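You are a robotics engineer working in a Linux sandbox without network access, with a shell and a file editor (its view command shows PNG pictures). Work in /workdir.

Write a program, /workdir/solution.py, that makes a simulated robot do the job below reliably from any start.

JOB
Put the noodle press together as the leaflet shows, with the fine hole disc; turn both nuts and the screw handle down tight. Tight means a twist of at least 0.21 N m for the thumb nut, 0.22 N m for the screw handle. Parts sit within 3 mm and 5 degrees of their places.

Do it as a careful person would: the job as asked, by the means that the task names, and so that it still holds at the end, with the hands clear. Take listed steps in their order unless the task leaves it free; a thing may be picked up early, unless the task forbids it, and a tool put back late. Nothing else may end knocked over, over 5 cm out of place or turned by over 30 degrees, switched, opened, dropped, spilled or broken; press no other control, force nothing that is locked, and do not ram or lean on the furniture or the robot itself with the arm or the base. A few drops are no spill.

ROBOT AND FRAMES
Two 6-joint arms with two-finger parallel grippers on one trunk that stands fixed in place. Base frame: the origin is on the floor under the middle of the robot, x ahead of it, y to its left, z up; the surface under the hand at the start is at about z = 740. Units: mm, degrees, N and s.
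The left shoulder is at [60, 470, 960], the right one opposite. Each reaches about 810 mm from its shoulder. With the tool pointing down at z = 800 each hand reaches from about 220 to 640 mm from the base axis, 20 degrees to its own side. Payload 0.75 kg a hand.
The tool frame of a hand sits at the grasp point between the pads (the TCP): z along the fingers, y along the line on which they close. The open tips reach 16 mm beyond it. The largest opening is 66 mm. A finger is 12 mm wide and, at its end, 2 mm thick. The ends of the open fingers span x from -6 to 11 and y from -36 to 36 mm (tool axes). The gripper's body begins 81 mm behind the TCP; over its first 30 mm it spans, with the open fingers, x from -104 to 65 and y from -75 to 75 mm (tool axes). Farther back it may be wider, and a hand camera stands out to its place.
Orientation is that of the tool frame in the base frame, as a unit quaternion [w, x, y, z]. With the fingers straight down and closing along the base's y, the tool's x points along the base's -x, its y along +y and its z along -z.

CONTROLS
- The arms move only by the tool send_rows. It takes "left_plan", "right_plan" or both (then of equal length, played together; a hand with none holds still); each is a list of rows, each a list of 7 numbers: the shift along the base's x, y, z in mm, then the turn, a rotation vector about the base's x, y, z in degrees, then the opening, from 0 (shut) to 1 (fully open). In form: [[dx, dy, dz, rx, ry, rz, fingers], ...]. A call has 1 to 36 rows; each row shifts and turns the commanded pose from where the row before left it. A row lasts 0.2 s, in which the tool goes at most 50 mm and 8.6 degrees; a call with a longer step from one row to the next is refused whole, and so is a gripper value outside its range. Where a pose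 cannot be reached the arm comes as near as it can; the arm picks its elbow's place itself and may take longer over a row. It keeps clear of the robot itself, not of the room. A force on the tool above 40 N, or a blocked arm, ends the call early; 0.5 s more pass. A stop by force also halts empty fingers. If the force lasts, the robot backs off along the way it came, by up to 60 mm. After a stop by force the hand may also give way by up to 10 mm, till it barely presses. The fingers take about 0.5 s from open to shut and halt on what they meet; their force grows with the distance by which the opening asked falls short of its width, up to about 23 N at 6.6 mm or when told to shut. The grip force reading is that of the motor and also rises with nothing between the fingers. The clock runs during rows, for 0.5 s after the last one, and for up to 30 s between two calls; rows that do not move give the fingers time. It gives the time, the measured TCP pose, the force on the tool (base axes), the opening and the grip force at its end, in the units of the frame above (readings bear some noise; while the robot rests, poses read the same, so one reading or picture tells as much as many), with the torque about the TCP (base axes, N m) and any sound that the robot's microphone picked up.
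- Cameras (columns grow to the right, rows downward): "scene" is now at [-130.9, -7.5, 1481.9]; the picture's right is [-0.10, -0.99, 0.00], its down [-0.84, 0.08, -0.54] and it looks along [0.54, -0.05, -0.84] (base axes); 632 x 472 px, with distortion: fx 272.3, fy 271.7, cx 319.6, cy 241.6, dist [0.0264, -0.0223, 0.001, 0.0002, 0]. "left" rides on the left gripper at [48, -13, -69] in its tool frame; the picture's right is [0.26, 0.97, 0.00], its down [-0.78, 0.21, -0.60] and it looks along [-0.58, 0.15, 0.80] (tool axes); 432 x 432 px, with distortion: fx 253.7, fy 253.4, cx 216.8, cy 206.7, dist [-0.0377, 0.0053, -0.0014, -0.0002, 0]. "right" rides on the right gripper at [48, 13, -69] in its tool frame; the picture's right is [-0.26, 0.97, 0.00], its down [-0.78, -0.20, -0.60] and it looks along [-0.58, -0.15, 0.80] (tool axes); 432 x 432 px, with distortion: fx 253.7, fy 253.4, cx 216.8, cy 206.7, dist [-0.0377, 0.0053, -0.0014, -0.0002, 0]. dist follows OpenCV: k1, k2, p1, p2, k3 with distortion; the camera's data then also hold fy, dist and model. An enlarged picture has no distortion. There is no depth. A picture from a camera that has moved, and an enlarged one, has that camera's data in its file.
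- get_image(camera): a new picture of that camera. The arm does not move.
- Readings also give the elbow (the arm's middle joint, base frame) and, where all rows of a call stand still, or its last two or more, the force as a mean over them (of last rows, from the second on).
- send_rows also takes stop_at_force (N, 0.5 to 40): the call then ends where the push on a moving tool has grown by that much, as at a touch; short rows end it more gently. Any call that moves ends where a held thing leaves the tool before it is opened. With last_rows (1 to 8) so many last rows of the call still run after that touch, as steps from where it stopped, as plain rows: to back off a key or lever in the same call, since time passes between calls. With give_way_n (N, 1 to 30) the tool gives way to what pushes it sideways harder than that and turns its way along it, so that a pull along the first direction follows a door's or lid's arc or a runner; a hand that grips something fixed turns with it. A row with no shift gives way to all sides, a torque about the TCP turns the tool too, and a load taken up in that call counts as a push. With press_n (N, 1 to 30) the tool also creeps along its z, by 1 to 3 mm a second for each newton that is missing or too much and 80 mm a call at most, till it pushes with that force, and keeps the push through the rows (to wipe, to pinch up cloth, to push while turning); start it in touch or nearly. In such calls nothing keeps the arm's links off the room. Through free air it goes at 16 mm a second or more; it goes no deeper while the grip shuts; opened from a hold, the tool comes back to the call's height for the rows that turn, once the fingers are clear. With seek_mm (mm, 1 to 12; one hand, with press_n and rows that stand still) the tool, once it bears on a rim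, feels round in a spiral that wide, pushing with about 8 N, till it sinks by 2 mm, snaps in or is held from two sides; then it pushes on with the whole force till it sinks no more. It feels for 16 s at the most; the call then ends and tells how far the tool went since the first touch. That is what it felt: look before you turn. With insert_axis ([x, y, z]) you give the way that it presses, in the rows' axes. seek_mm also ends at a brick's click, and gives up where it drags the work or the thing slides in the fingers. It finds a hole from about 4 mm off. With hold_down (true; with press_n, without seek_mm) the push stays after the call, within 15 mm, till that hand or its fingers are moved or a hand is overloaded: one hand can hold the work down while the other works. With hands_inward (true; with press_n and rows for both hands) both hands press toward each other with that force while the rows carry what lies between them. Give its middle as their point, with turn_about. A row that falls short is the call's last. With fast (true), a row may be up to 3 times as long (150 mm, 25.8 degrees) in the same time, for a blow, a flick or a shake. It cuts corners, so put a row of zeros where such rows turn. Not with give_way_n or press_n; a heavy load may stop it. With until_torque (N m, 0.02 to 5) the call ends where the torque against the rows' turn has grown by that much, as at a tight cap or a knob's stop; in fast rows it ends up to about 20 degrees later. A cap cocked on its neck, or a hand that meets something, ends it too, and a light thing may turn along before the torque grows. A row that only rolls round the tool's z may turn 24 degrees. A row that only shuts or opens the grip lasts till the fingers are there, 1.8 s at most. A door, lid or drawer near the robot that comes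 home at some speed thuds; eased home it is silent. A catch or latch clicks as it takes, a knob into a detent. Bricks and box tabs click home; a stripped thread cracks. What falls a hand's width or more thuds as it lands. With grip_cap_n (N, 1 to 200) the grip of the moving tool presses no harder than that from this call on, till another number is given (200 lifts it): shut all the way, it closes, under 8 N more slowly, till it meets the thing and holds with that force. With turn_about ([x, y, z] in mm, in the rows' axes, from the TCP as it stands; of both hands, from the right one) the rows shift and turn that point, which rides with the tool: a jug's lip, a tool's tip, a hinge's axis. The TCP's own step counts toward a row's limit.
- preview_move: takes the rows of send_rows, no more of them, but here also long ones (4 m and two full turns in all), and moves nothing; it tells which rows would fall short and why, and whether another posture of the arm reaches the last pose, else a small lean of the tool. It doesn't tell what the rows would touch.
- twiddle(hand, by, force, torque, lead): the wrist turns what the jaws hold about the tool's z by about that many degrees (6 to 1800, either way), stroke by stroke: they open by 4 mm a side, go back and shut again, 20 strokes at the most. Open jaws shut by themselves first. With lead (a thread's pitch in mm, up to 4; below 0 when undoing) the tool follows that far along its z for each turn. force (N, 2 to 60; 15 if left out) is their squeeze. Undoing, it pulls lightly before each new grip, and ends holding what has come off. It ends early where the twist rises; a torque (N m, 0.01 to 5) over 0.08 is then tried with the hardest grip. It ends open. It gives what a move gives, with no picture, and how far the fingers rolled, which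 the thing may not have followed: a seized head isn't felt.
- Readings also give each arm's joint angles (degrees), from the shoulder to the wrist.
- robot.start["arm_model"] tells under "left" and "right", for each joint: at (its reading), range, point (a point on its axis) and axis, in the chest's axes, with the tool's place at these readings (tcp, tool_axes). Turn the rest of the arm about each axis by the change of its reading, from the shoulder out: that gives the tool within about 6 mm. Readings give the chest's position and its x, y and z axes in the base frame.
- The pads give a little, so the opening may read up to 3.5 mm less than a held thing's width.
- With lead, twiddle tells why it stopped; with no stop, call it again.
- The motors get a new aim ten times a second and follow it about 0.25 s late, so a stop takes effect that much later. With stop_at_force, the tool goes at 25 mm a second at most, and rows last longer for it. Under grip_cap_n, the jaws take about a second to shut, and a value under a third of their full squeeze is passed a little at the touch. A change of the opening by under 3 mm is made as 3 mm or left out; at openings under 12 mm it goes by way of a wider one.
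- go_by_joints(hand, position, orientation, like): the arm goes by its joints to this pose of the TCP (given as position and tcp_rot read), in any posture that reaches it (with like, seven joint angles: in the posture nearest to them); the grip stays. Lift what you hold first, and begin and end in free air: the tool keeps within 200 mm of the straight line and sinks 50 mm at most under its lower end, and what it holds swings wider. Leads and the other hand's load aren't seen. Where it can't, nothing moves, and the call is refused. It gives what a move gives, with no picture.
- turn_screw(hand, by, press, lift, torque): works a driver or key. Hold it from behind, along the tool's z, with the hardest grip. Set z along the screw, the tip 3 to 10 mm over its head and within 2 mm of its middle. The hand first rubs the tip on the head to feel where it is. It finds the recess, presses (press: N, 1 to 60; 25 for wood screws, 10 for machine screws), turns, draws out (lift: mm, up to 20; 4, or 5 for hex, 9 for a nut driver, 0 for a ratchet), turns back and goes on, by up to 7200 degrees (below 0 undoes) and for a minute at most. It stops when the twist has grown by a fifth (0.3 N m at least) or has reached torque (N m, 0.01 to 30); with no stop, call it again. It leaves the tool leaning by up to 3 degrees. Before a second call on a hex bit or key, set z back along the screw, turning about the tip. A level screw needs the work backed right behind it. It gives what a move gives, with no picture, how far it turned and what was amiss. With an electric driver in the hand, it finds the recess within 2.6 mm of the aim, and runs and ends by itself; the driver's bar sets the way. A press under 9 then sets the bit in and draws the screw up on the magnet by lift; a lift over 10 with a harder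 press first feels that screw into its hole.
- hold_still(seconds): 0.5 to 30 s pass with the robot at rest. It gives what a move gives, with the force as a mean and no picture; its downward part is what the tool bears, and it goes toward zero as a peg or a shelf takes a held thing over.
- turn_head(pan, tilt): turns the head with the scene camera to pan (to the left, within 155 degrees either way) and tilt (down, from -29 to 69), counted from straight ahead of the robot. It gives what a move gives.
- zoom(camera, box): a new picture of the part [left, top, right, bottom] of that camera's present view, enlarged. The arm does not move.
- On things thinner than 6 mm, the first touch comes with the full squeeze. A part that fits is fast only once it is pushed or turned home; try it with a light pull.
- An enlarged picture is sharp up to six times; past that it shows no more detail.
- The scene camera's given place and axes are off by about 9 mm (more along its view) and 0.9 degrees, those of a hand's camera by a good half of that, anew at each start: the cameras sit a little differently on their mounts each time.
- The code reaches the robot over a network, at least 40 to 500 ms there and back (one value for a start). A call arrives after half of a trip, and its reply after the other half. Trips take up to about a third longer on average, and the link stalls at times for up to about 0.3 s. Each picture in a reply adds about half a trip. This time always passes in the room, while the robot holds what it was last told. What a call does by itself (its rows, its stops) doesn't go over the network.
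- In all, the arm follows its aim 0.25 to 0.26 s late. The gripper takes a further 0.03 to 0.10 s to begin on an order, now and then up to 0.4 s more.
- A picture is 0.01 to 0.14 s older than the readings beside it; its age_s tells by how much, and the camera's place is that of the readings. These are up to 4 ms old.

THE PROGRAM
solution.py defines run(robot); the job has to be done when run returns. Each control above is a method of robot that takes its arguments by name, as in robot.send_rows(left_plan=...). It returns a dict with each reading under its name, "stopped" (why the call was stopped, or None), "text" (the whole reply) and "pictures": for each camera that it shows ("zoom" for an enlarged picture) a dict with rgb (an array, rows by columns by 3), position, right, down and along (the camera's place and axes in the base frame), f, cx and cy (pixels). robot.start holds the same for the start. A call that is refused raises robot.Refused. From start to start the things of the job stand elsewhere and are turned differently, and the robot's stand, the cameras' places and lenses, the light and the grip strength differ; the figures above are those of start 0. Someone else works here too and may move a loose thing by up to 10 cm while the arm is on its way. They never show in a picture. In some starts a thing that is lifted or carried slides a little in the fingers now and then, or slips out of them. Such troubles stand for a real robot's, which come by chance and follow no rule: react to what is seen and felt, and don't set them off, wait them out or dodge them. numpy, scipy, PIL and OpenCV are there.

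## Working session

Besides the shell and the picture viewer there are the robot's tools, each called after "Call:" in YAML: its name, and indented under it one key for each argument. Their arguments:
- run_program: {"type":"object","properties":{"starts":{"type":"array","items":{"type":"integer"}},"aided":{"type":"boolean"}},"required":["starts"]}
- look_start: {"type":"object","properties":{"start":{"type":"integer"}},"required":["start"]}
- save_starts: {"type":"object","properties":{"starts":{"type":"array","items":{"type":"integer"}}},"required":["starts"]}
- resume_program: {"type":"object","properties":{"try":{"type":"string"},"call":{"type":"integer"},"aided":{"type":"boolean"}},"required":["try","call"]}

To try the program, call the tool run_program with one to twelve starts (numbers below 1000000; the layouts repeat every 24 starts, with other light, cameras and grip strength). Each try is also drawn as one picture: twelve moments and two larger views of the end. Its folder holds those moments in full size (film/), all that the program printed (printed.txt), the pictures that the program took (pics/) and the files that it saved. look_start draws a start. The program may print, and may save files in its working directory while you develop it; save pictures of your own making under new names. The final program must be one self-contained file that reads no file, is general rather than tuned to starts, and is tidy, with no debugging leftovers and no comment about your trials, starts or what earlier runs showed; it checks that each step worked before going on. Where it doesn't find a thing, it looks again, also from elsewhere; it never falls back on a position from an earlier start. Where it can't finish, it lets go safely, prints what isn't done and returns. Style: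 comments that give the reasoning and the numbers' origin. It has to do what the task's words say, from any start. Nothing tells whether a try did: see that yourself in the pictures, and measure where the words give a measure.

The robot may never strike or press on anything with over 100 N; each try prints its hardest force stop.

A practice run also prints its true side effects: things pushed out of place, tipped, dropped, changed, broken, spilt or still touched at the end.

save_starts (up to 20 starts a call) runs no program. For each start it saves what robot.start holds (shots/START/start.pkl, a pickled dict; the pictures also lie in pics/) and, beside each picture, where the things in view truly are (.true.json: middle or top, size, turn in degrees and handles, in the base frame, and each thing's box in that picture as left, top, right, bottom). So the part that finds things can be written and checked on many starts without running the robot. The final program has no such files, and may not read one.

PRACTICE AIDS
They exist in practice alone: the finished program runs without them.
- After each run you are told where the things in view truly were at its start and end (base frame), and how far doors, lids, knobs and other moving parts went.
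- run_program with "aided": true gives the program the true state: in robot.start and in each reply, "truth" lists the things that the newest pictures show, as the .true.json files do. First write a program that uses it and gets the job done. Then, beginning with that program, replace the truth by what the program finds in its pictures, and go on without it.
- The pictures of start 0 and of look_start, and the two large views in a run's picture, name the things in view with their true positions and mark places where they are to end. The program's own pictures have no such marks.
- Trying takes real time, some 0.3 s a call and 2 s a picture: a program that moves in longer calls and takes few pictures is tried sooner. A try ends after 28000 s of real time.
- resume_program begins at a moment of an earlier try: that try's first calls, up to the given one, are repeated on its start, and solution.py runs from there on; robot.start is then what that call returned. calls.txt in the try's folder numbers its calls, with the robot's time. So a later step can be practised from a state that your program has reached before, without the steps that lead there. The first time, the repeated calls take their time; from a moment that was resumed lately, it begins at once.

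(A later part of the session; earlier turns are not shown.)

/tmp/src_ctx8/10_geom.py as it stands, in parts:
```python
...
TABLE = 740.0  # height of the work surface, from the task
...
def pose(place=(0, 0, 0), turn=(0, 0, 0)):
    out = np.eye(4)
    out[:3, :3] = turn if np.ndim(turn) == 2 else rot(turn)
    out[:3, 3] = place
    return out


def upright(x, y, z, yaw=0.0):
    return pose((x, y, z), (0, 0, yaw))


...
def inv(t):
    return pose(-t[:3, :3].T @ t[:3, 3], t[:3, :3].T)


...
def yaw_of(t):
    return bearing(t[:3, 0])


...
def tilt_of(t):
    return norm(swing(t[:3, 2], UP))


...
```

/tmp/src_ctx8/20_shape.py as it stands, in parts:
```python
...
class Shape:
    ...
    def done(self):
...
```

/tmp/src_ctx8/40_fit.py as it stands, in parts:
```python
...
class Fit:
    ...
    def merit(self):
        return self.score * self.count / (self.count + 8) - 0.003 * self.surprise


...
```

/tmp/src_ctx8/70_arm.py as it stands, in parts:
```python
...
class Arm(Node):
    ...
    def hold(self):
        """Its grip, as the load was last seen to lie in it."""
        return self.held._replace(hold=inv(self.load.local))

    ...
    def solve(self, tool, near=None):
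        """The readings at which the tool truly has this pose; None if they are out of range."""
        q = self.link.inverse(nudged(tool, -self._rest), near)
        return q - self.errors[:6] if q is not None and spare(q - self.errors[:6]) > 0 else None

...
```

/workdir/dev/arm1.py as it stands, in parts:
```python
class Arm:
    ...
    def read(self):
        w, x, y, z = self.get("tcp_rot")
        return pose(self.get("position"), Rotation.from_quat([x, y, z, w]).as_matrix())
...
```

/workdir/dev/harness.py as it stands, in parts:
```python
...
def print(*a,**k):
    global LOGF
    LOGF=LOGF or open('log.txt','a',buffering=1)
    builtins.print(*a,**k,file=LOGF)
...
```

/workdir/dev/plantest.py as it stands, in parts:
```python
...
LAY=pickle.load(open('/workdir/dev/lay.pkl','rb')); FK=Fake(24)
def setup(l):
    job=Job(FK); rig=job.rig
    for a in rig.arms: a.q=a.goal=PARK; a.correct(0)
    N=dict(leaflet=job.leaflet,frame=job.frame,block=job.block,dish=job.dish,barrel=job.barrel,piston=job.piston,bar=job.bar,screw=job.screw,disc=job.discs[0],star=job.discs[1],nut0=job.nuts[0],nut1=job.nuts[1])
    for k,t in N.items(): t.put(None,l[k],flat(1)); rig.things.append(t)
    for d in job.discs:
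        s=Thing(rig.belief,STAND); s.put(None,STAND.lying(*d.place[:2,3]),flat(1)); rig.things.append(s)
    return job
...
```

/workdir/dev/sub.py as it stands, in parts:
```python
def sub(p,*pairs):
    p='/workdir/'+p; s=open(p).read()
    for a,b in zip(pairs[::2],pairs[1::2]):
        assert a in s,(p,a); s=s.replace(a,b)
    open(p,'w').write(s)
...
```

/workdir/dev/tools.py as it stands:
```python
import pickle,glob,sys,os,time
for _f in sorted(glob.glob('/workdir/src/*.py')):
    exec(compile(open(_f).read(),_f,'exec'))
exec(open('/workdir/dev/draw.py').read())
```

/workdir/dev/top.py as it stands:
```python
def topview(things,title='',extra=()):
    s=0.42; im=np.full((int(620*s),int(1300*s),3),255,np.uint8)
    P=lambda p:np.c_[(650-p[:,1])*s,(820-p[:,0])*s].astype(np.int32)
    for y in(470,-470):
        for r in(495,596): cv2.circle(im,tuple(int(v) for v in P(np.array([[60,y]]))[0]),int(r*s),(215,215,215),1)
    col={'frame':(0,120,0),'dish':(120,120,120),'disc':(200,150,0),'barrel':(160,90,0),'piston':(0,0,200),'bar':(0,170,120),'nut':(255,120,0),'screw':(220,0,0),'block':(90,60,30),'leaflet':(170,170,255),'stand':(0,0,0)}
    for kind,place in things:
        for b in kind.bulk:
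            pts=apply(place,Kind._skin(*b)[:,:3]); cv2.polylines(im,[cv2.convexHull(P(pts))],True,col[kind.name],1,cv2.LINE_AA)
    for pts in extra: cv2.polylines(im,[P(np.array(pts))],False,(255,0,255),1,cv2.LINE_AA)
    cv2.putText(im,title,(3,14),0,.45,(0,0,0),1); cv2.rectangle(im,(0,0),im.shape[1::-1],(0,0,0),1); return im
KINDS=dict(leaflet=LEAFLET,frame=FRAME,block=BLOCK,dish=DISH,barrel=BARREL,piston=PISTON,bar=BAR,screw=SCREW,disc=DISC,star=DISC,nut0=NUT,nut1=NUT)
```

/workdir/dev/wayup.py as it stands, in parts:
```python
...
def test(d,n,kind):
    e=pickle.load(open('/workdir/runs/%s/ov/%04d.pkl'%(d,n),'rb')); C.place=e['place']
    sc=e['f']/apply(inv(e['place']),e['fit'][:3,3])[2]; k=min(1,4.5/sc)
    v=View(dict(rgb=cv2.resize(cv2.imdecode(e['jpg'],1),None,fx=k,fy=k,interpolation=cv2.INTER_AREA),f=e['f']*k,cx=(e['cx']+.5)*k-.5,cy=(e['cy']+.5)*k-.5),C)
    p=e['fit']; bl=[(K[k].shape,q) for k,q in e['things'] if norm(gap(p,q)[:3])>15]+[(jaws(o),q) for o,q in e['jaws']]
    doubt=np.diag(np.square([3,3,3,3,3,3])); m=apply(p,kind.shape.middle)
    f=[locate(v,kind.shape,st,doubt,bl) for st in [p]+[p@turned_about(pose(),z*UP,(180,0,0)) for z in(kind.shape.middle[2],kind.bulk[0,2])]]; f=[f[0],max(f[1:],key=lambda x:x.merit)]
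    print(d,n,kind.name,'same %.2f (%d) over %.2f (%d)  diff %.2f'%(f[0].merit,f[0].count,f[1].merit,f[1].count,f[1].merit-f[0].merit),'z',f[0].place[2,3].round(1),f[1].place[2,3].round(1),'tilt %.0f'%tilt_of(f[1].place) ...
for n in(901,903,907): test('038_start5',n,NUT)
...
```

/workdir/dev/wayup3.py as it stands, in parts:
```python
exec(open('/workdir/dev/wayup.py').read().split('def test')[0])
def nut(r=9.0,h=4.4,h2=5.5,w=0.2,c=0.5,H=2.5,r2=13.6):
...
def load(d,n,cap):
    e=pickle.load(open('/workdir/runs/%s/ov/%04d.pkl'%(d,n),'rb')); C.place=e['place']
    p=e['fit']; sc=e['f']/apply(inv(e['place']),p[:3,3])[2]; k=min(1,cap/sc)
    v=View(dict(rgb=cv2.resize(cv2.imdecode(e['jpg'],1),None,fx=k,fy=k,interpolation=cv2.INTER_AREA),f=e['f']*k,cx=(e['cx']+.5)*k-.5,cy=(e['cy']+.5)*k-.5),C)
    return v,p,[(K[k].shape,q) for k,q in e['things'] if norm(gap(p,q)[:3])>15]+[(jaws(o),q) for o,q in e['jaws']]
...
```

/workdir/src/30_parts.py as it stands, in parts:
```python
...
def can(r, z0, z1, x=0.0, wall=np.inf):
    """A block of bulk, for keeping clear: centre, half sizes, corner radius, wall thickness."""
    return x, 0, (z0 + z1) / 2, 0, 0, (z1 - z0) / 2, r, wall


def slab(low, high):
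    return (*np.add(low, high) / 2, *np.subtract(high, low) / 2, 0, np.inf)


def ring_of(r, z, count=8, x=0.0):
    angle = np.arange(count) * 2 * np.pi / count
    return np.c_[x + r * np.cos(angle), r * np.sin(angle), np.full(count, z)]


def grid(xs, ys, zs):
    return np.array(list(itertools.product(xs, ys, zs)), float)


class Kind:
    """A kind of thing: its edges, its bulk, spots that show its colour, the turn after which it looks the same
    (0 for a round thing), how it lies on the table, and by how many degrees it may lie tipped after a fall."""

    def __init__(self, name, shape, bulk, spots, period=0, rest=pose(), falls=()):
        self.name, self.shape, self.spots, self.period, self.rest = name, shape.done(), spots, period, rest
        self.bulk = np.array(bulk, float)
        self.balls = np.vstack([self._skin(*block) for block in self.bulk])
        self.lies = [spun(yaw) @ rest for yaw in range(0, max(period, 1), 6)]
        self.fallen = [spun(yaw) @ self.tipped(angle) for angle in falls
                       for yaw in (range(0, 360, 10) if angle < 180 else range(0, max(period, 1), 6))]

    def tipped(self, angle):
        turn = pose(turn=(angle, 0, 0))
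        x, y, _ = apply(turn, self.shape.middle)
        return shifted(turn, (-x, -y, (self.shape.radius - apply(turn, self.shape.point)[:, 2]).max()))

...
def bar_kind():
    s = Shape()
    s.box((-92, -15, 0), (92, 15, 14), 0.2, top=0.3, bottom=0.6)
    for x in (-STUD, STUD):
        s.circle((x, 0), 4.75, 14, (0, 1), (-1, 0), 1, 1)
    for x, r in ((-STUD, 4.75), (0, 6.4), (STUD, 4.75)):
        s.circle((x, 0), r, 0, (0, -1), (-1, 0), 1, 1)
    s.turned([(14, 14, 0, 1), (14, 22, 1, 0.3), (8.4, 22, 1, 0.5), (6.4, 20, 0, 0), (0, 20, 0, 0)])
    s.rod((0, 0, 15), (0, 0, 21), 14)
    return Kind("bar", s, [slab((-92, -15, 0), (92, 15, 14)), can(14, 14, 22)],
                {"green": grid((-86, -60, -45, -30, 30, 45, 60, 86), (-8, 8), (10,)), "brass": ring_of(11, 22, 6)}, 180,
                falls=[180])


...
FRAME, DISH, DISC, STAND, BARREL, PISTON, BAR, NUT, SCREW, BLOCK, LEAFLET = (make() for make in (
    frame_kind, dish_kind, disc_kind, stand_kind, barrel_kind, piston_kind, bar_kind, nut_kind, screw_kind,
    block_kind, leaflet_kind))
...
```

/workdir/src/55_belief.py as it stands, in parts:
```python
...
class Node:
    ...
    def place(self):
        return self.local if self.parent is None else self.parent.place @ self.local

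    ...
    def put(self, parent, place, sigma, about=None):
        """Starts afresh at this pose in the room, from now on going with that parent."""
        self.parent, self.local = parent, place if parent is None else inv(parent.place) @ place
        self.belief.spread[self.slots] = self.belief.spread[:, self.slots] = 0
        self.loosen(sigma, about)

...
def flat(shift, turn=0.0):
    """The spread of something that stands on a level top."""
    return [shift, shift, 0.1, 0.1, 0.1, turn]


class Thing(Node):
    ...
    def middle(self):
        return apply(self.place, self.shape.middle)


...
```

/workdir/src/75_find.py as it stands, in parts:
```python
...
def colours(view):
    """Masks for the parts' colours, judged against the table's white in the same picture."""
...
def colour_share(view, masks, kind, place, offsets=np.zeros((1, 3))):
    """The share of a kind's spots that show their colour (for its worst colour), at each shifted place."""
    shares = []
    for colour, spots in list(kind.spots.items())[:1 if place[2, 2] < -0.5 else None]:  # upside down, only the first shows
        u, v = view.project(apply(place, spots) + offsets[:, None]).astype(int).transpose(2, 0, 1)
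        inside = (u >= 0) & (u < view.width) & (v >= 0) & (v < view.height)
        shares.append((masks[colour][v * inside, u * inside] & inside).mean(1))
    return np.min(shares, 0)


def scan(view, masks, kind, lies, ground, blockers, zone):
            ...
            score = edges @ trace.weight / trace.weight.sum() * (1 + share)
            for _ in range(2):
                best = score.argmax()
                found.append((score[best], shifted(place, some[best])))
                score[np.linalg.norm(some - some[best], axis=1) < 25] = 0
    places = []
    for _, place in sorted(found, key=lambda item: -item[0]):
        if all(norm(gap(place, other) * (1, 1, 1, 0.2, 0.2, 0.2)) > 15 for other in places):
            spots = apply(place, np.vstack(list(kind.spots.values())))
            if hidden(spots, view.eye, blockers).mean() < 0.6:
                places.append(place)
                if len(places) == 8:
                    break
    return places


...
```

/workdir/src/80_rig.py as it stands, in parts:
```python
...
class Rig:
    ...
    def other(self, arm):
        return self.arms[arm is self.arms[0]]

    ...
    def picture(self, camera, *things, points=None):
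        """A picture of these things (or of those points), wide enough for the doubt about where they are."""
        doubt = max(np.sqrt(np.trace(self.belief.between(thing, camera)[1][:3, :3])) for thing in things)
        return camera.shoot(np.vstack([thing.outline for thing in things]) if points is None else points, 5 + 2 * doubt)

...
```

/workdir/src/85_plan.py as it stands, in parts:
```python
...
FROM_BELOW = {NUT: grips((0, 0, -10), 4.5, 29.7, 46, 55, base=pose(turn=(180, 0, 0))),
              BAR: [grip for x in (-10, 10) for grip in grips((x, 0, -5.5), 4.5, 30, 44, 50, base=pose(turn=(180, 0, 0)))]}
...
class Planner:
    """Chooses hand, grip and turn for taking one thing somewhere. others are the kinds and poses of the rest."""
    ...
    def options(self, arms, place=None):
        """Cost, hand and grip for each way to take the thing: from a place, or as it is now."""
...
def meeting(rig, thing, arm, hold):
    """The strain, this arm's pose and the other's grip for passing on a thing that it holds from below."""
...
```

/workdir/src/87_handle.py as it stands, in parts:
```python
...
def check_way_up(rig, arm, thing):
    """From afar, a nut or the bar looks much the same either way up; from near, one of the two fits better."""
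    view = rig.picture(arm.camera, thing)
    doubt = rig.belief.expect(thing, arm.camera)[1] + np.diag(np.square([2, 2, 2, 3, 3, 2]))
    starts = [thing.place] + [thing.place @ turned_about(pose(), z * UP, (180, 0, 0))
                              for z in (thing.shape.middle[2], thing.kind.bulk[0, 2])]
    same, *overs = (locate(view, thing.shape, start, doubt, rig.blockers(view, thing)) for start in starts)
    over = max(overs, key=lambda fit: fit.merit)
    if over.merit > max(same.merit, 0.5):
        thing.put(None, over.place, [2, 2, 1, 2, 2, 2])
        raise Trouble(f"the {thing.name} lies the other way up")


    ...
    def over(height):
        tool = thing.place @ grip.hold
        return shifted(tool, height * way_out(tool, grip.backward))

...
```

View /tmp/a.png

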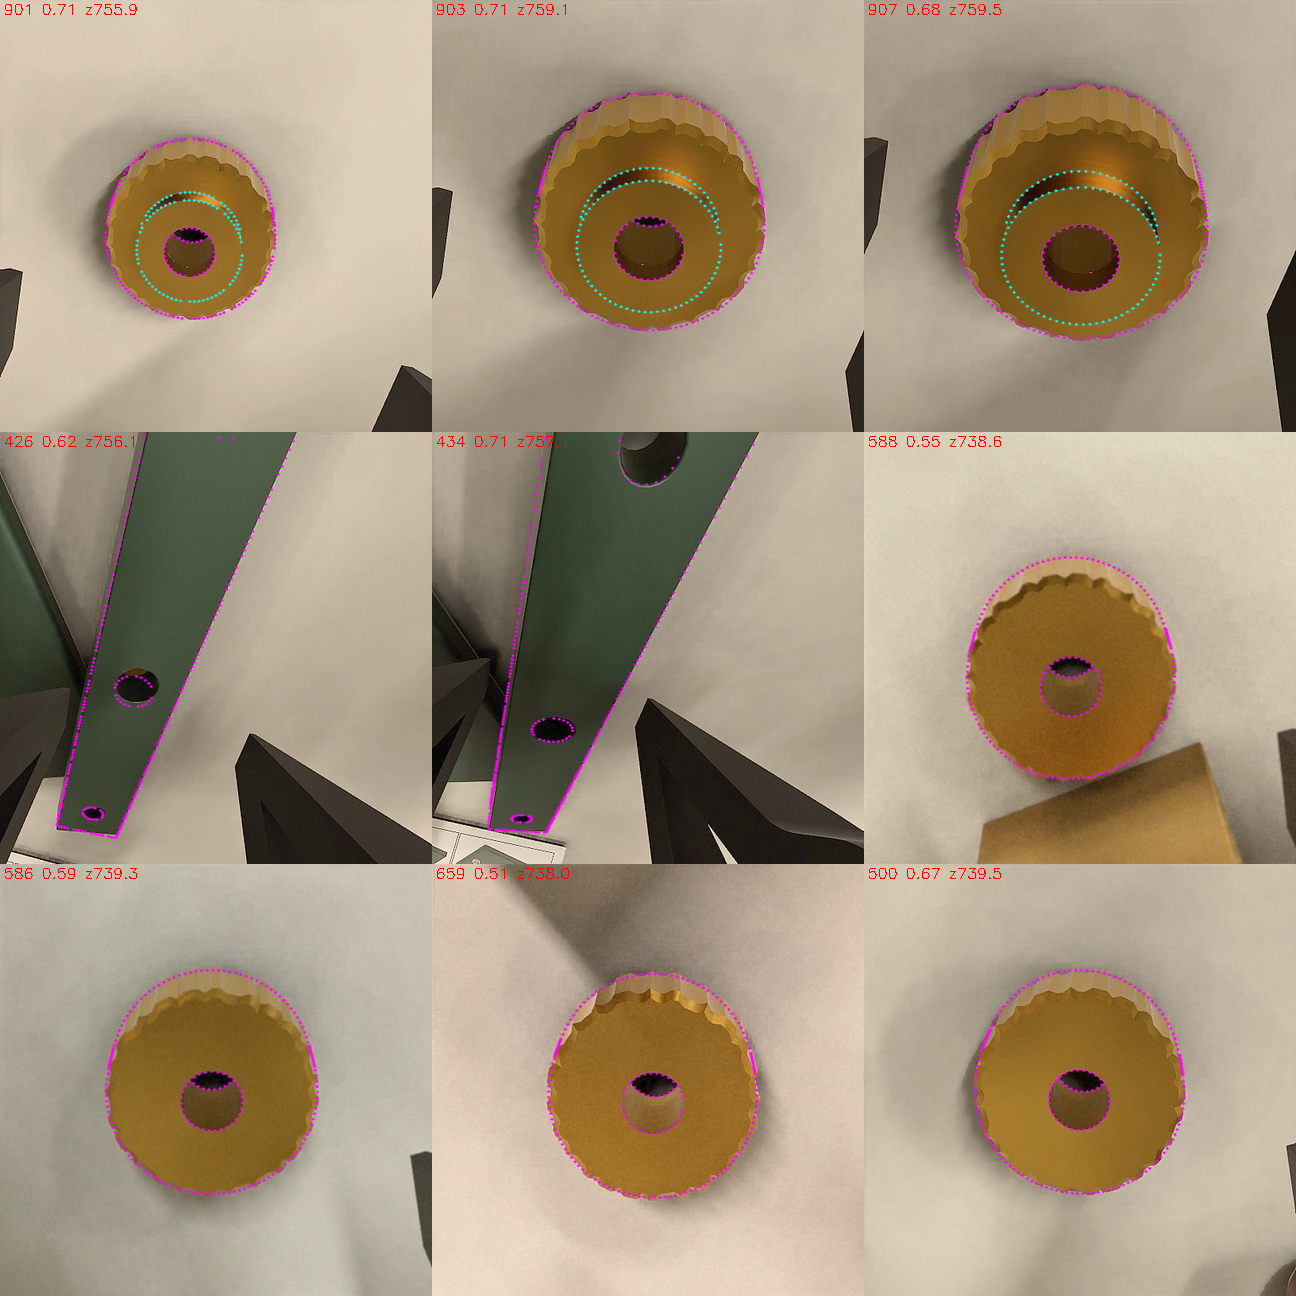

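```bash
cd /workdir && cat > /tmp/e.py <<'EOF'
exec(open('dev/sub.py').read())
sub('src/30_parts.py',
'''    (0 for a round thing), how it lies on the table, and by how many degrees it may lie tipped after a fall."""

    def __init__(self, name, shape, bulk, spots, period=0, rest=pose(), falls=()):
        self.name, self.shape, self.spots, self.period, self.rest = name, shape.done(), spots, period, rest
''',
'''    (0 for a round thing), how it lies on the table, by how many degrees it may lie tipped after a fall, and
    the colours that it shows when upside down, if these are others."""

    def __init__(self, name, shape, bulk, spots, period=0, rest=pose(), falls=(), underside=()):
        self.name, self.shape, self.period, self.rest = name, shape.done(), period, rest
        self.spots, self.underside = list(spots.items()), underside or list(spots.items())
''',
'''    return Kind("bar", s, [slab((-92, -15, 0), (92, 15, 14)), can(14, 14, 22)],
                {"green": grid((-86, -60, -45, -30, 30, 45, 60, 86), (-8, 8), (10,)), "brass": ring_of(11, 22, 6)}, 180,
                falls=[180])
''',
'''    paint = grid((-86, -60, -45, -30, 30, 45, 60, 86), (-8, 8), (8,))
    return Kind("bar", s, [slab((-92, -15, 0), (92, 15, 14)), can(14, 14, 22)], {"green": paint, "brass": ring_of(11, 22, 6)},
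                180, falls=[180], underside=[("green", paint), ("green", ring_of(10, 0, 6))])
''')
sub('src/75_find.py',
'''    for colour, spots in list(kind.spots.items())[:1 if place[2, 2] < -0.5 else None]:  # upside down, only the first shows
''','''    for colour, spots in kind.underside if place[2, 2] < -0.5 else kind.spots:
''',
'''np.vstack(list(kind.spots.values())))''','''np.vstack([spots for _, spots in kind.spots]))''')
sub('src/87_handle.py',
'''    view = rig.picture(arm.camera, thing)
    doubt = rig.belief''','''    def merit(fit):
        return fit.merit * min(1, 0.5 + colour_share(view, colours(view), thing.kind, fit.place)[0])

    view = rig.picture(arm.camera, thing)
    doubt = rig.belief''',
'''    over = max(overs, key=lambda fit: fit.merit)
    if over.merit > max(same.merit, 0.5):''','''    over = max(overs, key=merit)
    if merit(over) > max(merit(same), 0.5):''')
EOF
python /tmp/e.py && grep -n "spots" src/*.py dev/tools.py | grep -v "^src/30" | head -30
python - <<'EOF'
s=open('/workdir/dev/wayup.py').read()
s=s.replace("; f=[f[0],max(f[1:],key=lambda x:x.merit)]","\n    M=colours(v); sh=lambda x:colour_share(v,M,kind,x.place)[0]; mer=lambda x:x.merit*min(1,.5+sh(x)); f=[f[0],max(f[1:],key=mer)]")
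s=s.replace("(f[0].merit,f[0].count,f[1].merit,f[1].count,f[1].merit-f[0].merit)","(mer(f[0]),f[0].count,mer(f[1]),f[1].count,mer(f[1])-mer(f[0])),'share %.2f %.2f'%(sh(f[0]),sh(f[1]))")
open('/workdir/dev/wayup.py','w').write(s)
EOF
python dev/wayup.py
```

```text
src/40_fit.py:130:        spots = (self.start[:, None, None] + across[None, :, None, None] * self.normal[:, None, None]
src/40_fit.py:132:        profile = self.view.sample(spots).mean(2)
src/40_fit.py:192:    spots = ((trace.pixels(place)[0] + 0.5) / shrink).astype(int)
src/40_fit.py:193:    maps = view.edge_window(shrink, spots.min(0) - span, spots.max(0) + span + 1)
src/40_fit.py:195:    for (u, v), direction, weight in zip(spots - spots.min(0), trace.directions(place), trace.weight / trace.weight.sum()):
src/75_find.py:30:    """The share of a kind's spots that show their colour (for its worst colour), at each shifted place."""
src/75_find.py:32:    for colour, spots in kind.underside if place[2, 2] < -0.5 else kind.spots:
src/75_find.py:33:        u, v = view.project(apply(place, spots) + offsets[:, None]).astype(int).transpose(2, 0, 1)
src/75_find.py:72:            spots = apply(place, np.vstack([spots for _, spots in kind.spots]))
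src/75_find.py:73:            if hidden(spots, view.eye, blockers).mean() < 0.6:
src/85_plan.py:229:        spots = grid(np.arange(self.rig.near + 30 + radius, 600, 35), np.arange(-560, 561, 35), [TABLE + 10])
src/85_plan.py:231:        for spot in sorted(spots, key=promise)[:90]:
src/87_handle.py:181:    # It may fall over, so the spots are well inside the table's edge and the scene camera's view.
src/87_handle.py:182:    spots = grid(np.arange(rig.near + 110, 580, 35), np.arange(-420, 421, 35), [TABLE + 10])
src/87_handle.py:183:    for spot in sorted(spots, key=lambda spot: -obstacles.room(np.array([[*spot, 0]]), table=False, enough=130)):
src/90_job.py:104:        spots = [thing.middle * (1, 1, 0) + TABLE * UP, *grid((330, 480, 630), range(-450, 451, 180), [TABLE])]
src/90_job.py:105:        for spot in sorted(spots, key=lambda spot: norm(spot - thing.middle)):
038_start5 901 nut same 0.63 (168) over 0.72 (254)  diff 0.10 share 1.00 1.00 z 739.8 755.7 tilt 180
038_start5 903 nut same 0.53 (172) over 0.73 (264)  diff 0.20 share 1.00 1.00 z 742.6 758.5 tilt 180
038_start5 907 nut same 0.53 (164) over 0.78 (260)  diff 0.24 share 1.00 1.00 z 739.2 759.3 tilt 179
034_start5 426 bar same 0.32 (370) over 0.70 (268)  diff 0.38 share 0.00 0.83 z 740.1 754.3 tilt 176
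034_start5 428 bar same 0.36 (346) over 0.83 (276)  diff 0.47 share 0.00 0.88 z 740.8 754.9 tilt 178
034_start5 434 bar same 0.35 (374) over 0.75 (312)  diff 0.39 share 0.00 0.83 z 740.5 754.5 tilt 178
038_start1 453 bar same 0.93 (367) over 0.44 (222)  diff -0.49 share 1.00 0.00 z 739.7 753.6 tilt 180
038_start1 500 nut same 0.74 (171) over 0.48 (256)  diff -0.26 share 1.00 1.00 z 739.0 755.5 tilt 179
038_start1 623 nut same 0.71 (168) over 0.45 (260)  diff -0.26 share 1.00 1.00 z 738.7 758.4 tilt 176
038_start10 405 bar same 0.90 (316) over 0.41 (252)  diff -0.48 share 0.75 0.00 z 739.5 753.2 tilt 179
038_start10 458 nut same 0.72 (168) over 0.50 (258)  diff -0.22 share 1.00 1.00 z 738.4 755.3 tilt 180
038_start10 588 nut same 0.68 (170) over 0.43 (260)  diff -0.26 share 1.00 1.00 z 738.5 757.0 tilt 176
038_start2 369 bar same 0.78 (227) over 0.35 (147)  diff -0.42 share 0.44 0.00 z 740.4 753.1 tilt 179
038_start2 432 nut same 0.91 (111) over 0.52 (186)  diff -0.39 share 1.00 0.62 z 739.8 755.8 tilt 179
038_start2 470 nut same 0.76 (170) over 0.50 (257)  diff -0.26 share 1.00 1.00 z 738.6 755.5 tilt 180
038_start2 622 nut same 0.68 (167) over 0.48 (254)  diff -0.19 share 1.00 1.00 z 739.0 756.2 tilt 180
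038_start33 327 bar same 0.87 (320) over 0.40 (250)  diff -0.46 share 0.75 0.00 z 739.5 753.1 tilt 179
038_start33 354 bar same 0.84 (312) over 0.42 (243)  diff -0.42 share 0.69 0.00 z 738.5 752.2 tilt 180
038_start33 388 bar same 0.87 (328) over 0.41 (256)  diff -0.46 share 0.75 0.00 z 739.8 753.5 tilt 180
038_start33 433 nut same 0.77 (171) over 0.48 (255)  diff -0.29 share 1.00 1.00 z 739.2 755.7 tilt 180
038_start33 466 nut same 0.74 (170) over 0.53 (259)  diff -0.21 share 1.00 1.00 z 739.3 757.1 tilt 180
038_start33 526 nut same 0.77 (116) over 0.47 (193)  diff -0.30 share 0.75 0.88 z 754.9 754.9 tilt 89
038_start33 560 nut same 0.69 (171) over 0.54 (260)  diff -0.15 share 1.00 1.00 z 740.2 757.4 tilt 180
038_start33 661 nut same 0.76 (165) over 0.46 (256)  diff -0.31 share 1.00 1.00 z 737.7 756.5 tilt 175
038_start33 701 nut same 0.66 (170) over 0.50 (257)  diff -0.16 share 1.00 1.00 z 739.3 756.9 tilt 180
038_start35 325 bar same 0.71 (326) over 0.44 (253)  diff -0.28 share 0.25 0.00 z 740.3 754.2 tilt 180
038_start35 368 bar same 0.81 (325) over 0.39 (253)  diff -0.42 share 0.75 0.00 z 739.1 752.7 tilt 180
038_start35 416 nut same 0.81 (157) over 0.42 (251)  diff -0.40 share 1.00 1.00 z 739.6 759.6 tilt 179
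038_start35 455 nut same 0.71 (170) over 0.49 (259)  diff -0.23 share 1.00 1.00 z 737.9 754.5 tilt 180
038_start4 452 bar same 0.92 (338) over 0.45 (251)  diff -0.47 share 0.88 0.00 z 739.8 753.6 tilt 180
038_start4 509 nut same 0.75 (167) over 0.49 (258)  diff -0.26 share 1.00 1.00 z 739.0 756.1 tilt 180
038_start4 621 nut same 0.77 (168) over 0.49 (259)  diff -0.28 share 1.00 1.00 z 739.3 758.3 tilt 175
038_start5 334 bar same 0.94 (331) over 0.41 (216)  diff -0.52 share 0.88 0.00 z 739.8 753.7 tilt 179
038_start5 374 bar same 0.89 (322) over 0.56 (270)  diff -0.33 share 0.75 0.50 z 739.9 770.3 tilt 178
038_start5 412 bar same 0.88 (348) over 0.45 (255)  diff -0.42 share 0.88 0.33 z 739.6 768.0 tilt 177
038_start5 460 nut same 0.77 (164) over 0.43 (260)  diff -0.35 share 1.00 1.00 z 740.1 758.6 tilt 173
038_start5 499 nut same 0.72 (167) over 0.50 (258)  diff -0.23 share 1.00 1.00 z 739.3 758.0 tilt 175
038_start5 613 nut same 0.73 (168) over 0.51 (256)  diff -0.22 share 1.00 1.00 z 738.8 755.3 tilt 179
038_start6 368 bar same 0.85 (346) over 0.40 (257)  diff -0.45 share 0.88 0.00 z 739.9 753.4 tilt 180
038_start6 420 nut same 0.74 (165) over 0.49 (252)  diff -0.25 share 1.00 1.00 z 737.9 755.2 tilt 179
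038_start6 540 nut same 0.74 (164) over 0.45 (255)  diff -0.28 share 1.00 1.00 z 739.2 755.1 tilt 179
038_start6 586 nut same 0.69 (168) over 0.48 (254)  diff -0.22 share 1.00 1.00 z 738.8 754.4 tilt 177
038_start8 59 nut same 0.77 (167) over 0.52 (254)  diff -0.25 share 1.00 1.00 z 739.8 756.3 tilt 180
038_start8 495 bar same 0.90 (325) over 0.55 (243)  diff -0.35 share 0.75 0.50 z 739.1 764.5 tilt 178
038_start8 550 nut same 0.75 (168) over 0.51 (255)  diff -0.24 share 1.00 1.00 z 739.2 756.1 tilt 180
038_start8 659 nut same 0.66 (168) over 0.48 (255)  diff -0.18 share 1.00 1.00 z 738.8 756.3 tilt 180
```

```bash
cd /workdir && python - <<'EOF'
import pickle
for n in (426,428,434):
    e=pickle.load(open('runs/034_start5/ov/%04d.pkl'%n,'rb'))
    print([ {k:v for k,v in t.items() if k!='box'} for t in e['truth'] if 'bar' in t['name']])
e=pickle.load(open('runs/038_start1/ov/0453.pkl','rb'))
print([ {k:v for k,v in t.items() if k!='box'} for t in e['truth'] if 'bar' in t['name']])
e=pickle.load(open('runs/038_start5/ov/0901.pkl','rb'))
print([ {k:v for k,v in t.items() if k!='box'} for t in e['truth'] if 'nut' in t['name']])
EOF
cat dev/plantest.py; cat src/55_belief.py
```

```text
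[{'name': 'press barrel', 'centre': [530.0, 296.0, 848.0], 'size': [50.0, 50.0, 60.0], 'yaw': 37.0, 'tilt': 0, 'foot_top_z': [818.0, 878.0]}, {'name': 'cross bar', 'centre': [507.0, 386.0, 753.0], 'size': [184.0, 30.0, 22.0], 'yaw': 7.0, 'tilt': 170, 'foot_top_z': [732.0, 774.0]}]
[{'name': 'press barrel', 'centre': [530.0, 296.0, 848.0], 'size': [50.0, 50.0, 60.0], 'yaw': 37.0, 'tilt': 0, 'foot_top_z': [818.0, 878.0]}, {'name': 'cross bar', 'centre': [507.0, 386.0, 753.0], 'size': [184.0, 30.0, 22.0], 'yaw': 7.0, 'tilt': 170, 'foot_top_z': [732.0, 774.0]}]
[{'name': 'press barrel', 'centre': [530.0, 296.0, 848.0], 'size': [50.0, 50.0, 60.0], 'yaw': 37.0, 'tilt': 0, 'foot_top_z': [818.0, 878.0]}, {'name': 'cross bar', 'centre': [507.0, 386.0, 753.0], 'size': [184.0, 30.0, 22.0], 'yaw': 7.0, 'tilt': 170, 'foot_top_z': [732.0, 774.0]}]
[{'name': 'press barrel', 'centre': [331.0, -94.0, 848.0], 'size': [50.0, 50.0, 60.0], 'yaw': -133.0, 'tilt': 0, 'foot_top_z': [818.0, 878.0]}, {'name': 'cross bar', 'centre': [398.0, -306.0, 751.0], 'size': [184.0, 30.0, 22.0], 'yaw': 117.0, 'tilt': 0, 'foot_top_z': [740.0, 762.0]}]
[{'name': 'thumb nut', 'centre': [601.0, 367.0, 748.0], 'size': [30.0, 29.0, 16.0], 'yaw': -177.0, 'tilt': 180, 'foot_top_z': [740.0, 756.0]}, {'name': 'thumb nut', 'centre': [403.0, 254.0, 952.0], 'size': [30.0, 29.0, 16.0], 'yaw': -151.0, 'tilt': 0, 'foot_top_z': [944.0, 960.0]}]
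# offline: run the planning logic on layouts, teleporting things
exec(open('/workdir/dev/tools.py').read()); exec(open('/workdir/dev/top.py').read())
exec(open('/workdir/dev/offl.py').read().split("def pano")[0].split('\n',2)[2])
LAY=pickle.load(open('/workdir/dev/lay.pkl','rb')); FK=Fake(24)
def setup(l):
    job=Job(FK); rig=job.rig
    for a in rig.arms: a.q=a.goal=PARK; a.correct(0)
    N=dict(leaflet=job.leaflet,frame=job.frame,block=job.block,dish=job.dish,barrel=job.barrel,piston=job.piston,bar=job.bar,screw=job.screw,disc=job.discs[0],star=job.discs[1],nut0=job.nuts[0],nut1=job.nuts[1])
    for k,t in N.items(): t.put(None,l[k],flat(1)); rig.things.append(t)
    for d in job.discs:
        s=Thing(rig.belief,STAND); s.put(None,STAND.lying(*d.place[:2,3]),flat(1)); rig.things.append(s)
    return job
def randlay(seed):
    r=np.random.default_rng(seed); l0=LAY[r.integers(12)]; l={k:l0[k] for k in('leaflet','block','disc','star')}
    c=l0['leaflet'][1,3]; cy=l0['star'][1,3]-190; near=l0['star'][0,3]-25
    def fit(k,kind,xs,ys,room):
        for _ in range(2000):
            p=kind.lying(r.uniform(*xs),cy+r.uniform(*ys),r.uniform(0,360)); b=moved_balls(p,kind.balls)
            m=apply(p,kind.shape.middle)
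            if b[:,0].min()>near-(15 if k!='screw' else 50) and abs(m[1])<545 and min(norm(m[:2]-(60,y)) for y in(470,-470))<720 and (inv(l['leaflet'])@[*m,1])[2]>40 and Obstacles([(KINDS[n],q) for n,q in l.items()]).room(b,False)>room: l[k]=p; return
        raise Exception(k)
    fit('frame',FRAME,(365,520),(-50,70),15); fit('dish',DISH,(420,620),(280,440),15); fit('bar',BAR,(390,630),(-420,-190),10); fit('screw',SCREW,(280,590),(-350,-40),10)
    fit('barrel',BARREL,(295,660),(-100,300),12); fit('piston',PISTON,(295,630),(-430,-50),12); fit('nut0',NUT,(305,650),(-350,50),10); fit('nut1',NUT,(305,650),(-350,50),10)
    return l
class Done(Exception): pass
def simulate(n):
    job=setup(LAY[n] if n<12 else randlay(n)); rig=job.rig; F=job.frame; t0=time.time(); out=[]; bad=[]
    rig.near=job.discs[1].place[0,3]-70; G=globals()
    def shift(m): out.append('%s>%d,%d %s%.0f'%(m.thing.name,*m.seat.place[:2,3],m.arm.hand[0],m.cost)); m.thing.put(None,m.seat.place,flat(1))
    def carry(m,w):
        out.append('%s %s%.0f%s'%(m.thing.name,m.arm.hand[0],m.cost,'/t%.0f'%tilt_of(m.grip.hold@pose(turn=(180,0,0))) if m.thing.kind is DISH else '')); m.thing.put(m.seat.parent,m.seat.place,flat(1))
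    def drag(rig,F,h): out.append('HAUL %s %d turn %.0f c%.0f'%(h.arm.hand,len(h.path)*10-10,wrap(yaw_of(h.path[-1])-yaw_of(h.path[0])),h.cost)); F.local=h.path[-1]
    def centre(rig,arm,dish,*a):
        o=list(Planner(rig,dish).options(rig.arms)); out.append('(re %s)'%('%.0f'%min(o,key=rating)[0] if o else 'NONE'))
        if not o: bad.append('no repinch%d'%len(job.done))
        if sum(rig.vantage(arm,dish.outline,230,r,but=dish) is not None for r in ((-30, 0, 30), (-150, -120, 120, 150), (-90, -60, 60, 90)))<2: bad.append('few views')
    _r=job.rehearse
    def reh(h=None):
        t=time.time(); r=_r(h)
        if os.environ.get('V'): print('   reh',h and (h.arm.hand,len(h.path),round(h.cost,1),h.path[-1][:2,3].round(),round(yaw_of(h.path[-1])),[t.name for t in h.in_way]),r[0],round(r[1],1),'%.0fs'%(time.time()-t),flush=True)
        return r
    job.rehearse=reh
    job.shift,job.carry,G['drag'],G['centre'],G['screw_home']=shift,carry,drag,centre,lambda *a:None
    for k in range(40):
        if not job.pending(): break
        thing,seat,w=job.pending()[0]
        try:
            if job.advance(thing,seat,w):
                job.done.append(thing)
                if thing is job.screw: job.doubt_dish()
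        except Trouble as t:
            bad.append(str(t)); cv2.imwrite('/tmp/f_%d.png'%n,topview(rig.layout(),'%d %s'%(n,bad),[[(rig.near,-650),(rig.near,650)],ring_of(60,0,5)[:,:2]+thing.middle[:2]])[...,::-1])
            if 'frame' in str(t): break
            thing.put(seat.parent,seat.place,flat(1))
    else: bad.append('LOOP')
    if bad or not os.environ.get('Q'): print(n,'%.0fs'%(time.time()-t0),bad,'; '.join(out),flush=True)
if __name__=='__main__':
  for n in map(int,sys.argv[1:]): simulate(n)
# ---------------------------------------------------------------- what is believed, and how surely

class Belief:
    """One Kalman filter over the poses of all things, the cameras' mounts and the arms' errors.

    The readings are some degrees off, so only pictures tie a hand to a part. Every fit of a shape in a picture
    measures the pose between a camera and a thing, and corrects all that has a share in that pose.
    """

    def __init__(self):
        self.nodes, self.spread = [], np.zeros((0, 0))

    def add(self, node, size):
        self.nodes.append(node)
        self.spread = np.pad(self.spread, (0, size))
        return slice(len(self.spread) - size, len(self.spread))

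    def rates(self, node, point):
        """How a node's pose, taken about that point, changes with the whole state."""
        out = np.zeros((6, len(self.spread)))
        while node is not None:
            out[:, node.slots] = lever(point - node.place[:3, 3]) @ node.rates()
            node = node.parent
        return out

    def between(self, node, other):
        """The same for the pose of one node as seen from another, and the covariance of that pose."""
        point = node.place[:3, 3]
        rates = self.rates(node, point) - self.rates(other, point)
        return rates, rates @ self.spread @ rates.T

    def expect(self, node, camera):
        """As between, plus what a fit errs by of itself: 0.1 % of the distance, and 0.3 % along the sight line."""
        rates, spread = self.between(node, camera)
        sight = node.place[:3, 3] - camera.place[:3, 3]
        spread += np.diag(np.square([0.001 * norm(sight)] * 3 + [0.05] * 3))
        spread[:3, :3] += np.outer(sight, sight) * 0.003 ** 2
        return rates, spread

    def take(self, node, camera, fit):
        rates, spread = self.expect(node, camera)
        gain = self.spread @ rates.T @ np.linalg.inv(spread)
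        change = gain @ gap(node.place, fit.place)
        self.spread -= gain @ (spread - fit.spread) @ gain.T
        self.spread = (self.spread + self.spread.T) / 2
        for each in self.nodes:
            each.correct(change[each.slots])


class Node:
    """A pose that is being estimated, relative to its parent (None for the room)."""

    def __init__(self, belief, parent, place, sigma):
        self.belief, self.slots = belief, belief.add(self, len(sigma))
        self.put(parent, place, sigma)

    @property
    def place(self):
        return self.local if self.parent is None else self.parent.place @ self.local

    def rates(self):
        return np.eye(6) if self.parent is None else both_turned(self.parent.place)

    def correct(self, by):
        self.local = nudged(self.local, by)

    def put(self, parent, place, sigma, about=None):
        """Starts afresh at this pose in the room, from now on going with that parent."""
        self.parent, self.local = parent, place if parent is None else inv(parent.place) @ place
        self.belief.spread[self.slots] = self.belief.spread[:, self.slots] = 0
        self.loosen(sigma, about)

    def loosen(self, sigma, about=None):
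        """Allows for a move of that size, along and round the axes of about (by default upright, at the node)."""
        about = pose(self.place[:3, 3]) if about is None else about
        rates = self.rates().T @ lever(self.place[:3, 3] - about[:3, 3]) @ both_turned(about)
        self.belief.spread[self.slots, self.slots] += rates @ np.diag(np.square(sigma)) @ rates.T


def flat(shift, turn=0.0):
    """The spread of something that stands on a level top."""
    return [shift, shift, 0.1, 0.1, 0.1, turn]


class Thing(Node):
    """raised is the height of what it was laid out on; refuted lists places where a near look did not find it."""

    def __init__(self, belief, kind, name=None, raised=0.0):
        self.kind, self.shape, self.name = kind, kind.shape, name or kind.name
        self.raised, self.refuted, self.moved = raised, [], False
        super().__init__(belief, None, pose(), np.zeros(6))

    @property
    def root(self):
        """The lowest thing of the stack that this one belongs to."""
        return self.parent.root if isinstance(self.parent, Thing) else self

    @property
    def upside_down(self):
        """Whether it lies on its top, or is held from below."""
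        return self.local[2, 2] * (1 if isinstance(self.parent, Arm) else -1) > 0.4

    @property
    def outline(self):
        return apply(self.place, self.kind.balls[:, :3])

    @property
    def middle(self):
        return apply(self.place, self.shape.middle)


class Camera(Node):
    def __init__(self, rig, name, arm, sigma):
        self.rig, self.name, self.arm = rig, name, arm
        picture = rig.last["pictures"][name]
        self.told, self.count = camera_pose(picture), 1
        if arm:
            self.told = inv(arm.read) @ self.told
        super().__init__(rig.belief, arm, arm.place @ self.told if arm else self.told, sigma)
        self.whole = View(picture, self)
        self.size = np.array([self.whole.width, self.whole.height], float)

    def sees(self, points, tool=None):
        """The points' pixels, and which of them are in the picture (with the tool there, if given)."""
        self.whole.place = self.place if tool is None else tool @ self.local
        pixel = self.whole.project(points)
        return pixel, self.whole.inside(pixel, 6) & (self.whole.local(points)[:, 2] > 30)

    def enlarge(self, low, high):
        picture = self.rig.ask("zoom", camera=self.name, box=[float(v) for v in (*low, *high)])["pictures"]["zoom"]
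        if self.arm:
            # The arm creeps, and the picture tells the reading of its own moment, more finely than a call does.
            # The mount that ties the two is the mean over all pictures.
            self.count += 1
            self.told = nudged(self.told, gap(self.told, inv(self.arm.called) @ camera_pose(picture)) / self.count)
            self.arm.note(camera_pose(picture) @ inv(self.told))
        return picture

    def shoot(self, points=None, margin=0.0):
        """A picture, enlarged (which also undistorts it) to show the points with so many mm round them."""
        middle = half = self.size / 2
        if points is not None:
            pixel, shown = self.sees(points)
            if shown.any():
                scale = self.whole.scale(points[shown].mean(0))
                border = margin * scale + 5
                low, high = (pixel.min(0) - border).clip(0, self.size), (pixel.max(0) + border).clip(0, self.size)
                # It is sharp up to six times; and the shapes are not true enough for over 4.5 pixels a millimetre.
                half = half * min(max(((high - low) / self.size).max(), 1 / 6, scale / 4.5), 1)
                middle = ((low + high) / 2).clip(half, self.size - half)
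        return View(self.enlarge(middle - half, middle + half), self)

    def panorama(self, points, times=4.5):
        """One large picture of the points, blended from overlapping enlargements."""
        pixel = self.sees(points)[0]
        low, high = pixel.min(0).clip(0, self.size), pixel.max(0).clip(0, self.size)
        tile = self.size / times
        f, centre = self.whole.f * times, ((self.whole.cx, self.whole.cy) - low) * times
        size = tuple(int(v) for v in (high - low) * times)
        ramps = [np.minimum(np.arange(n), np.arange(n)[::-1]).clip(0, 40) for n in self.size[::-1]]
        feather = np.outer(*ramps).astype(np.float32)[..., None]
        total = np.zeros((*size[::-1], 4), np.float32)
        for corner in itertools.product(*(np.linspace(a, b - t, int((b - a - t) / (0.85 * t)) + 2)
                                          for a, b, t in zip(low, high, tile))):
            picture = self.enlarge(corner, corner + tile)
            scale = f / picture["f"]
            move = np.c_[np.eye(2) * scale, centre - scale * np.array([picture["cx"], picture["cy"]])]
            left, top = move[:, 2].clip(0).astype(int)
            part = total[top:top + len(feather) + 20, left:left + len(feather[0]) + 20]
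            move[:, 2] -= left, top
            part += cv2.warpAffine(np.dstack([picture["rgb"] * feather, feather]), move, part.shape[1::-1])
        total[..., :3] /= np.maximum(total[..., 3:], 1e-3)
        return View(dict(rgb=total[..., :3].astype(np.uint8), f=f, cx=centre[0], cy=centre[1]), self)
```

```bash
cd /workdir && cat > dev/meet.py <<'EOF'
__name__='x'
exec(open('/workdir/dev/plantest.py').read())
np.set_printoptions(precision=1,suppress=True,linewidth=200)
for n in map(int,sys.argv[1:]):
  for name in('nut','bar'):
    job=setup(LAY[n]); rig=job.rig; rig.near=job.discs[1].place[0,3]-70
    t=job.nuts[0] if name=='nut' else job.bar
    t.put(None,upright(*t.middle[:2],TABLE,yaw_of(t.place))@t.kind.tipped(180),flat(1)); t0=time.time()
    takes=sorted(Planner(rig,t,choice=FROM_BELOW[t.kind]).options(rig.arms),key=rating)
    print(n,name,t.middle,len(takes),'takes')
    for c,arm,grip in takes[:4]:
        s,tool,g=meeting(rig,t,arm,grip.hold)
        print('   ',arm.hand,'%.1f'%c,'tilt %.0f'%tilt_of(t.place@grip.hold@pose(turn=(180,0,0))),'meet %.1f'%s,g and (tool[:3,3],arm.solve(tool),rig.other(arm).solve(tool@inv(grip.hold)@g.hold)),'%.0fs'%(time.time()-t0),flush=True)
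EOF
timeout 550 python dev/meet.py 1 5
```

```text
1 nut [ 553.4 -222.   759.2] 12 takes
    right 0.7 tilt 0 meet 12.2 (array([ 408.1,  -19.4, 1090.5]), array([ 33.6,  37.4,  80.3, 113.9,  87.9,  29.4]), array([-46.8,  10.4,  94.3, -73.1,  22.8,  20.2])) 1s
    right 0.8 tilt 10 meet 11.5 (array([ 407.5,  -20.5, 1092.1]), array([ 32.5,  33.8,  79.5, 104.2,  82.7,  64.7]), array([-46.8,  10.4,  94.3, -73.1,  22.8,  -9.8])) 2s
    right 1.1 tilt 10 meet 11.7 (array([ 408.3,  -20.9, 1096. ]), array([  32.3,   34.8,   77.1,  103.4,   84.2, -103.9]), array([-46.8,  10.4,  94.3, -73.1,  22.8,  -9.8])) 3s
    right 1.1 tilt 20 meet 10.0 (array([ 412.2,  -14.5, 1086.8]), array([ 33.4,  53.1,  51.2, 108.1, 100.9,  78.6]), array([-55.6,  13.5,  78.3,   6.9,  38.5,  81. ])) 4s
1 bar [ 398.7 -305.2  757.1] 0 takes
5 nut [309.  210.1 759.2] 15 takes
    left 0.7 tilt 0 meet 12.5 (array([ 408.4,   19.4, 1090.7]), array([ -33.6,   37.5,   80.2, -113.9,   87.9,  -19.5]), array([ 46.8,  10.4,  94.3,  73.2,  22.8, -20.2])) 1s
    left 0.7 tilt 10 meet 11.7 (array([ 408.3,   20.9, 1096. ]), array([ -32.3,   34.8,   77.1, -103.4,   84.1,  103.9]), array([46.8, 10.4, 94.3, 73.2, 22.8,  9.8])) 2s
    left 1.0 tilt 10 meet 11.6 (array([ 407.4,   20.5, 1092.1]), array([ -32.7,   32.8,   81.4, -105.3,   81.2,  -53.8]), array([46.8, 10.4, 94.3, 73.2, 22.8,  9.8])) 3s
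    left 1.1 tilt 20 meet 10.2 (array([ 413. ,   15.6, 1090.6]), array([ -33.3,   52.9,   50.9, -108.2,  100.9,  100.8]), array([ 55.6,  13.4,  78.4,  -6.9,  38.5, -81. ])) 4s
5 bar [567.2 -83.3 757.1] 0 takes
```

```bash
cd /workdir && cat > /tmp/t.py <<'EOF'
__name__='x'
exec(open('/workdir/dev/plantest.py').read())
np.set_printoptions(precision=1,suppress=True,linewidth=200)
for n in range(12):
    job=setup(LAY[n]); rig=job.rig; t=job.bar
    up=list(Planner(rig,t).options(rig.arms))
    t.put(None,upright(*t.middle[:2],TABLE,yaw_of(t.place))@t.kind.tipped(180),flat(1))
    P=Planner(rig,t,choice=FROM_BELOW[BAR])
    print(n,t.place[:3,3],len(up),sum(g.width==30 for _,_,g in up),len(list(P.options(rig.arms))))
g=FROM_BELOW[BAR][5]; print(t.place@g.hold)
EOF
python /tmp/t.py
```

```text
0 [ 456.  -425.6  774.2] 102 32 15
1 [ 398.7 -305.2  774.2] 42 5 0
2 [ 617.9 -206.8  774.2] 63 38 18
3 [ 445.6 -194.1  774.2] 112 55 24
4 [ 456.4 -530.   774.2] 121 54 24
5 [567.2 -83.3 774.2] 24 0 0
6 [ 482.9 -482.9  774.2] 119 55 24
7 [ 436.5 -454.5  774.2] 119 55 24
8 [ 528.4 -400.6  774.2] 100 35 17
9 [ 533.7 -235.8  774.2] 120 55 24
10 [ 623.6 -364.   774.2] 104 47 20
11 [ 474.  -224.5  774.2] 114 55 24
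[[   0.6   -0.8    0.   478.5]
 [  -0.8   -0.6    0.  -231.1]
 [  -0.    -0.    -1.   780.2]
 [   0.     0.     0.     1. ]]
```

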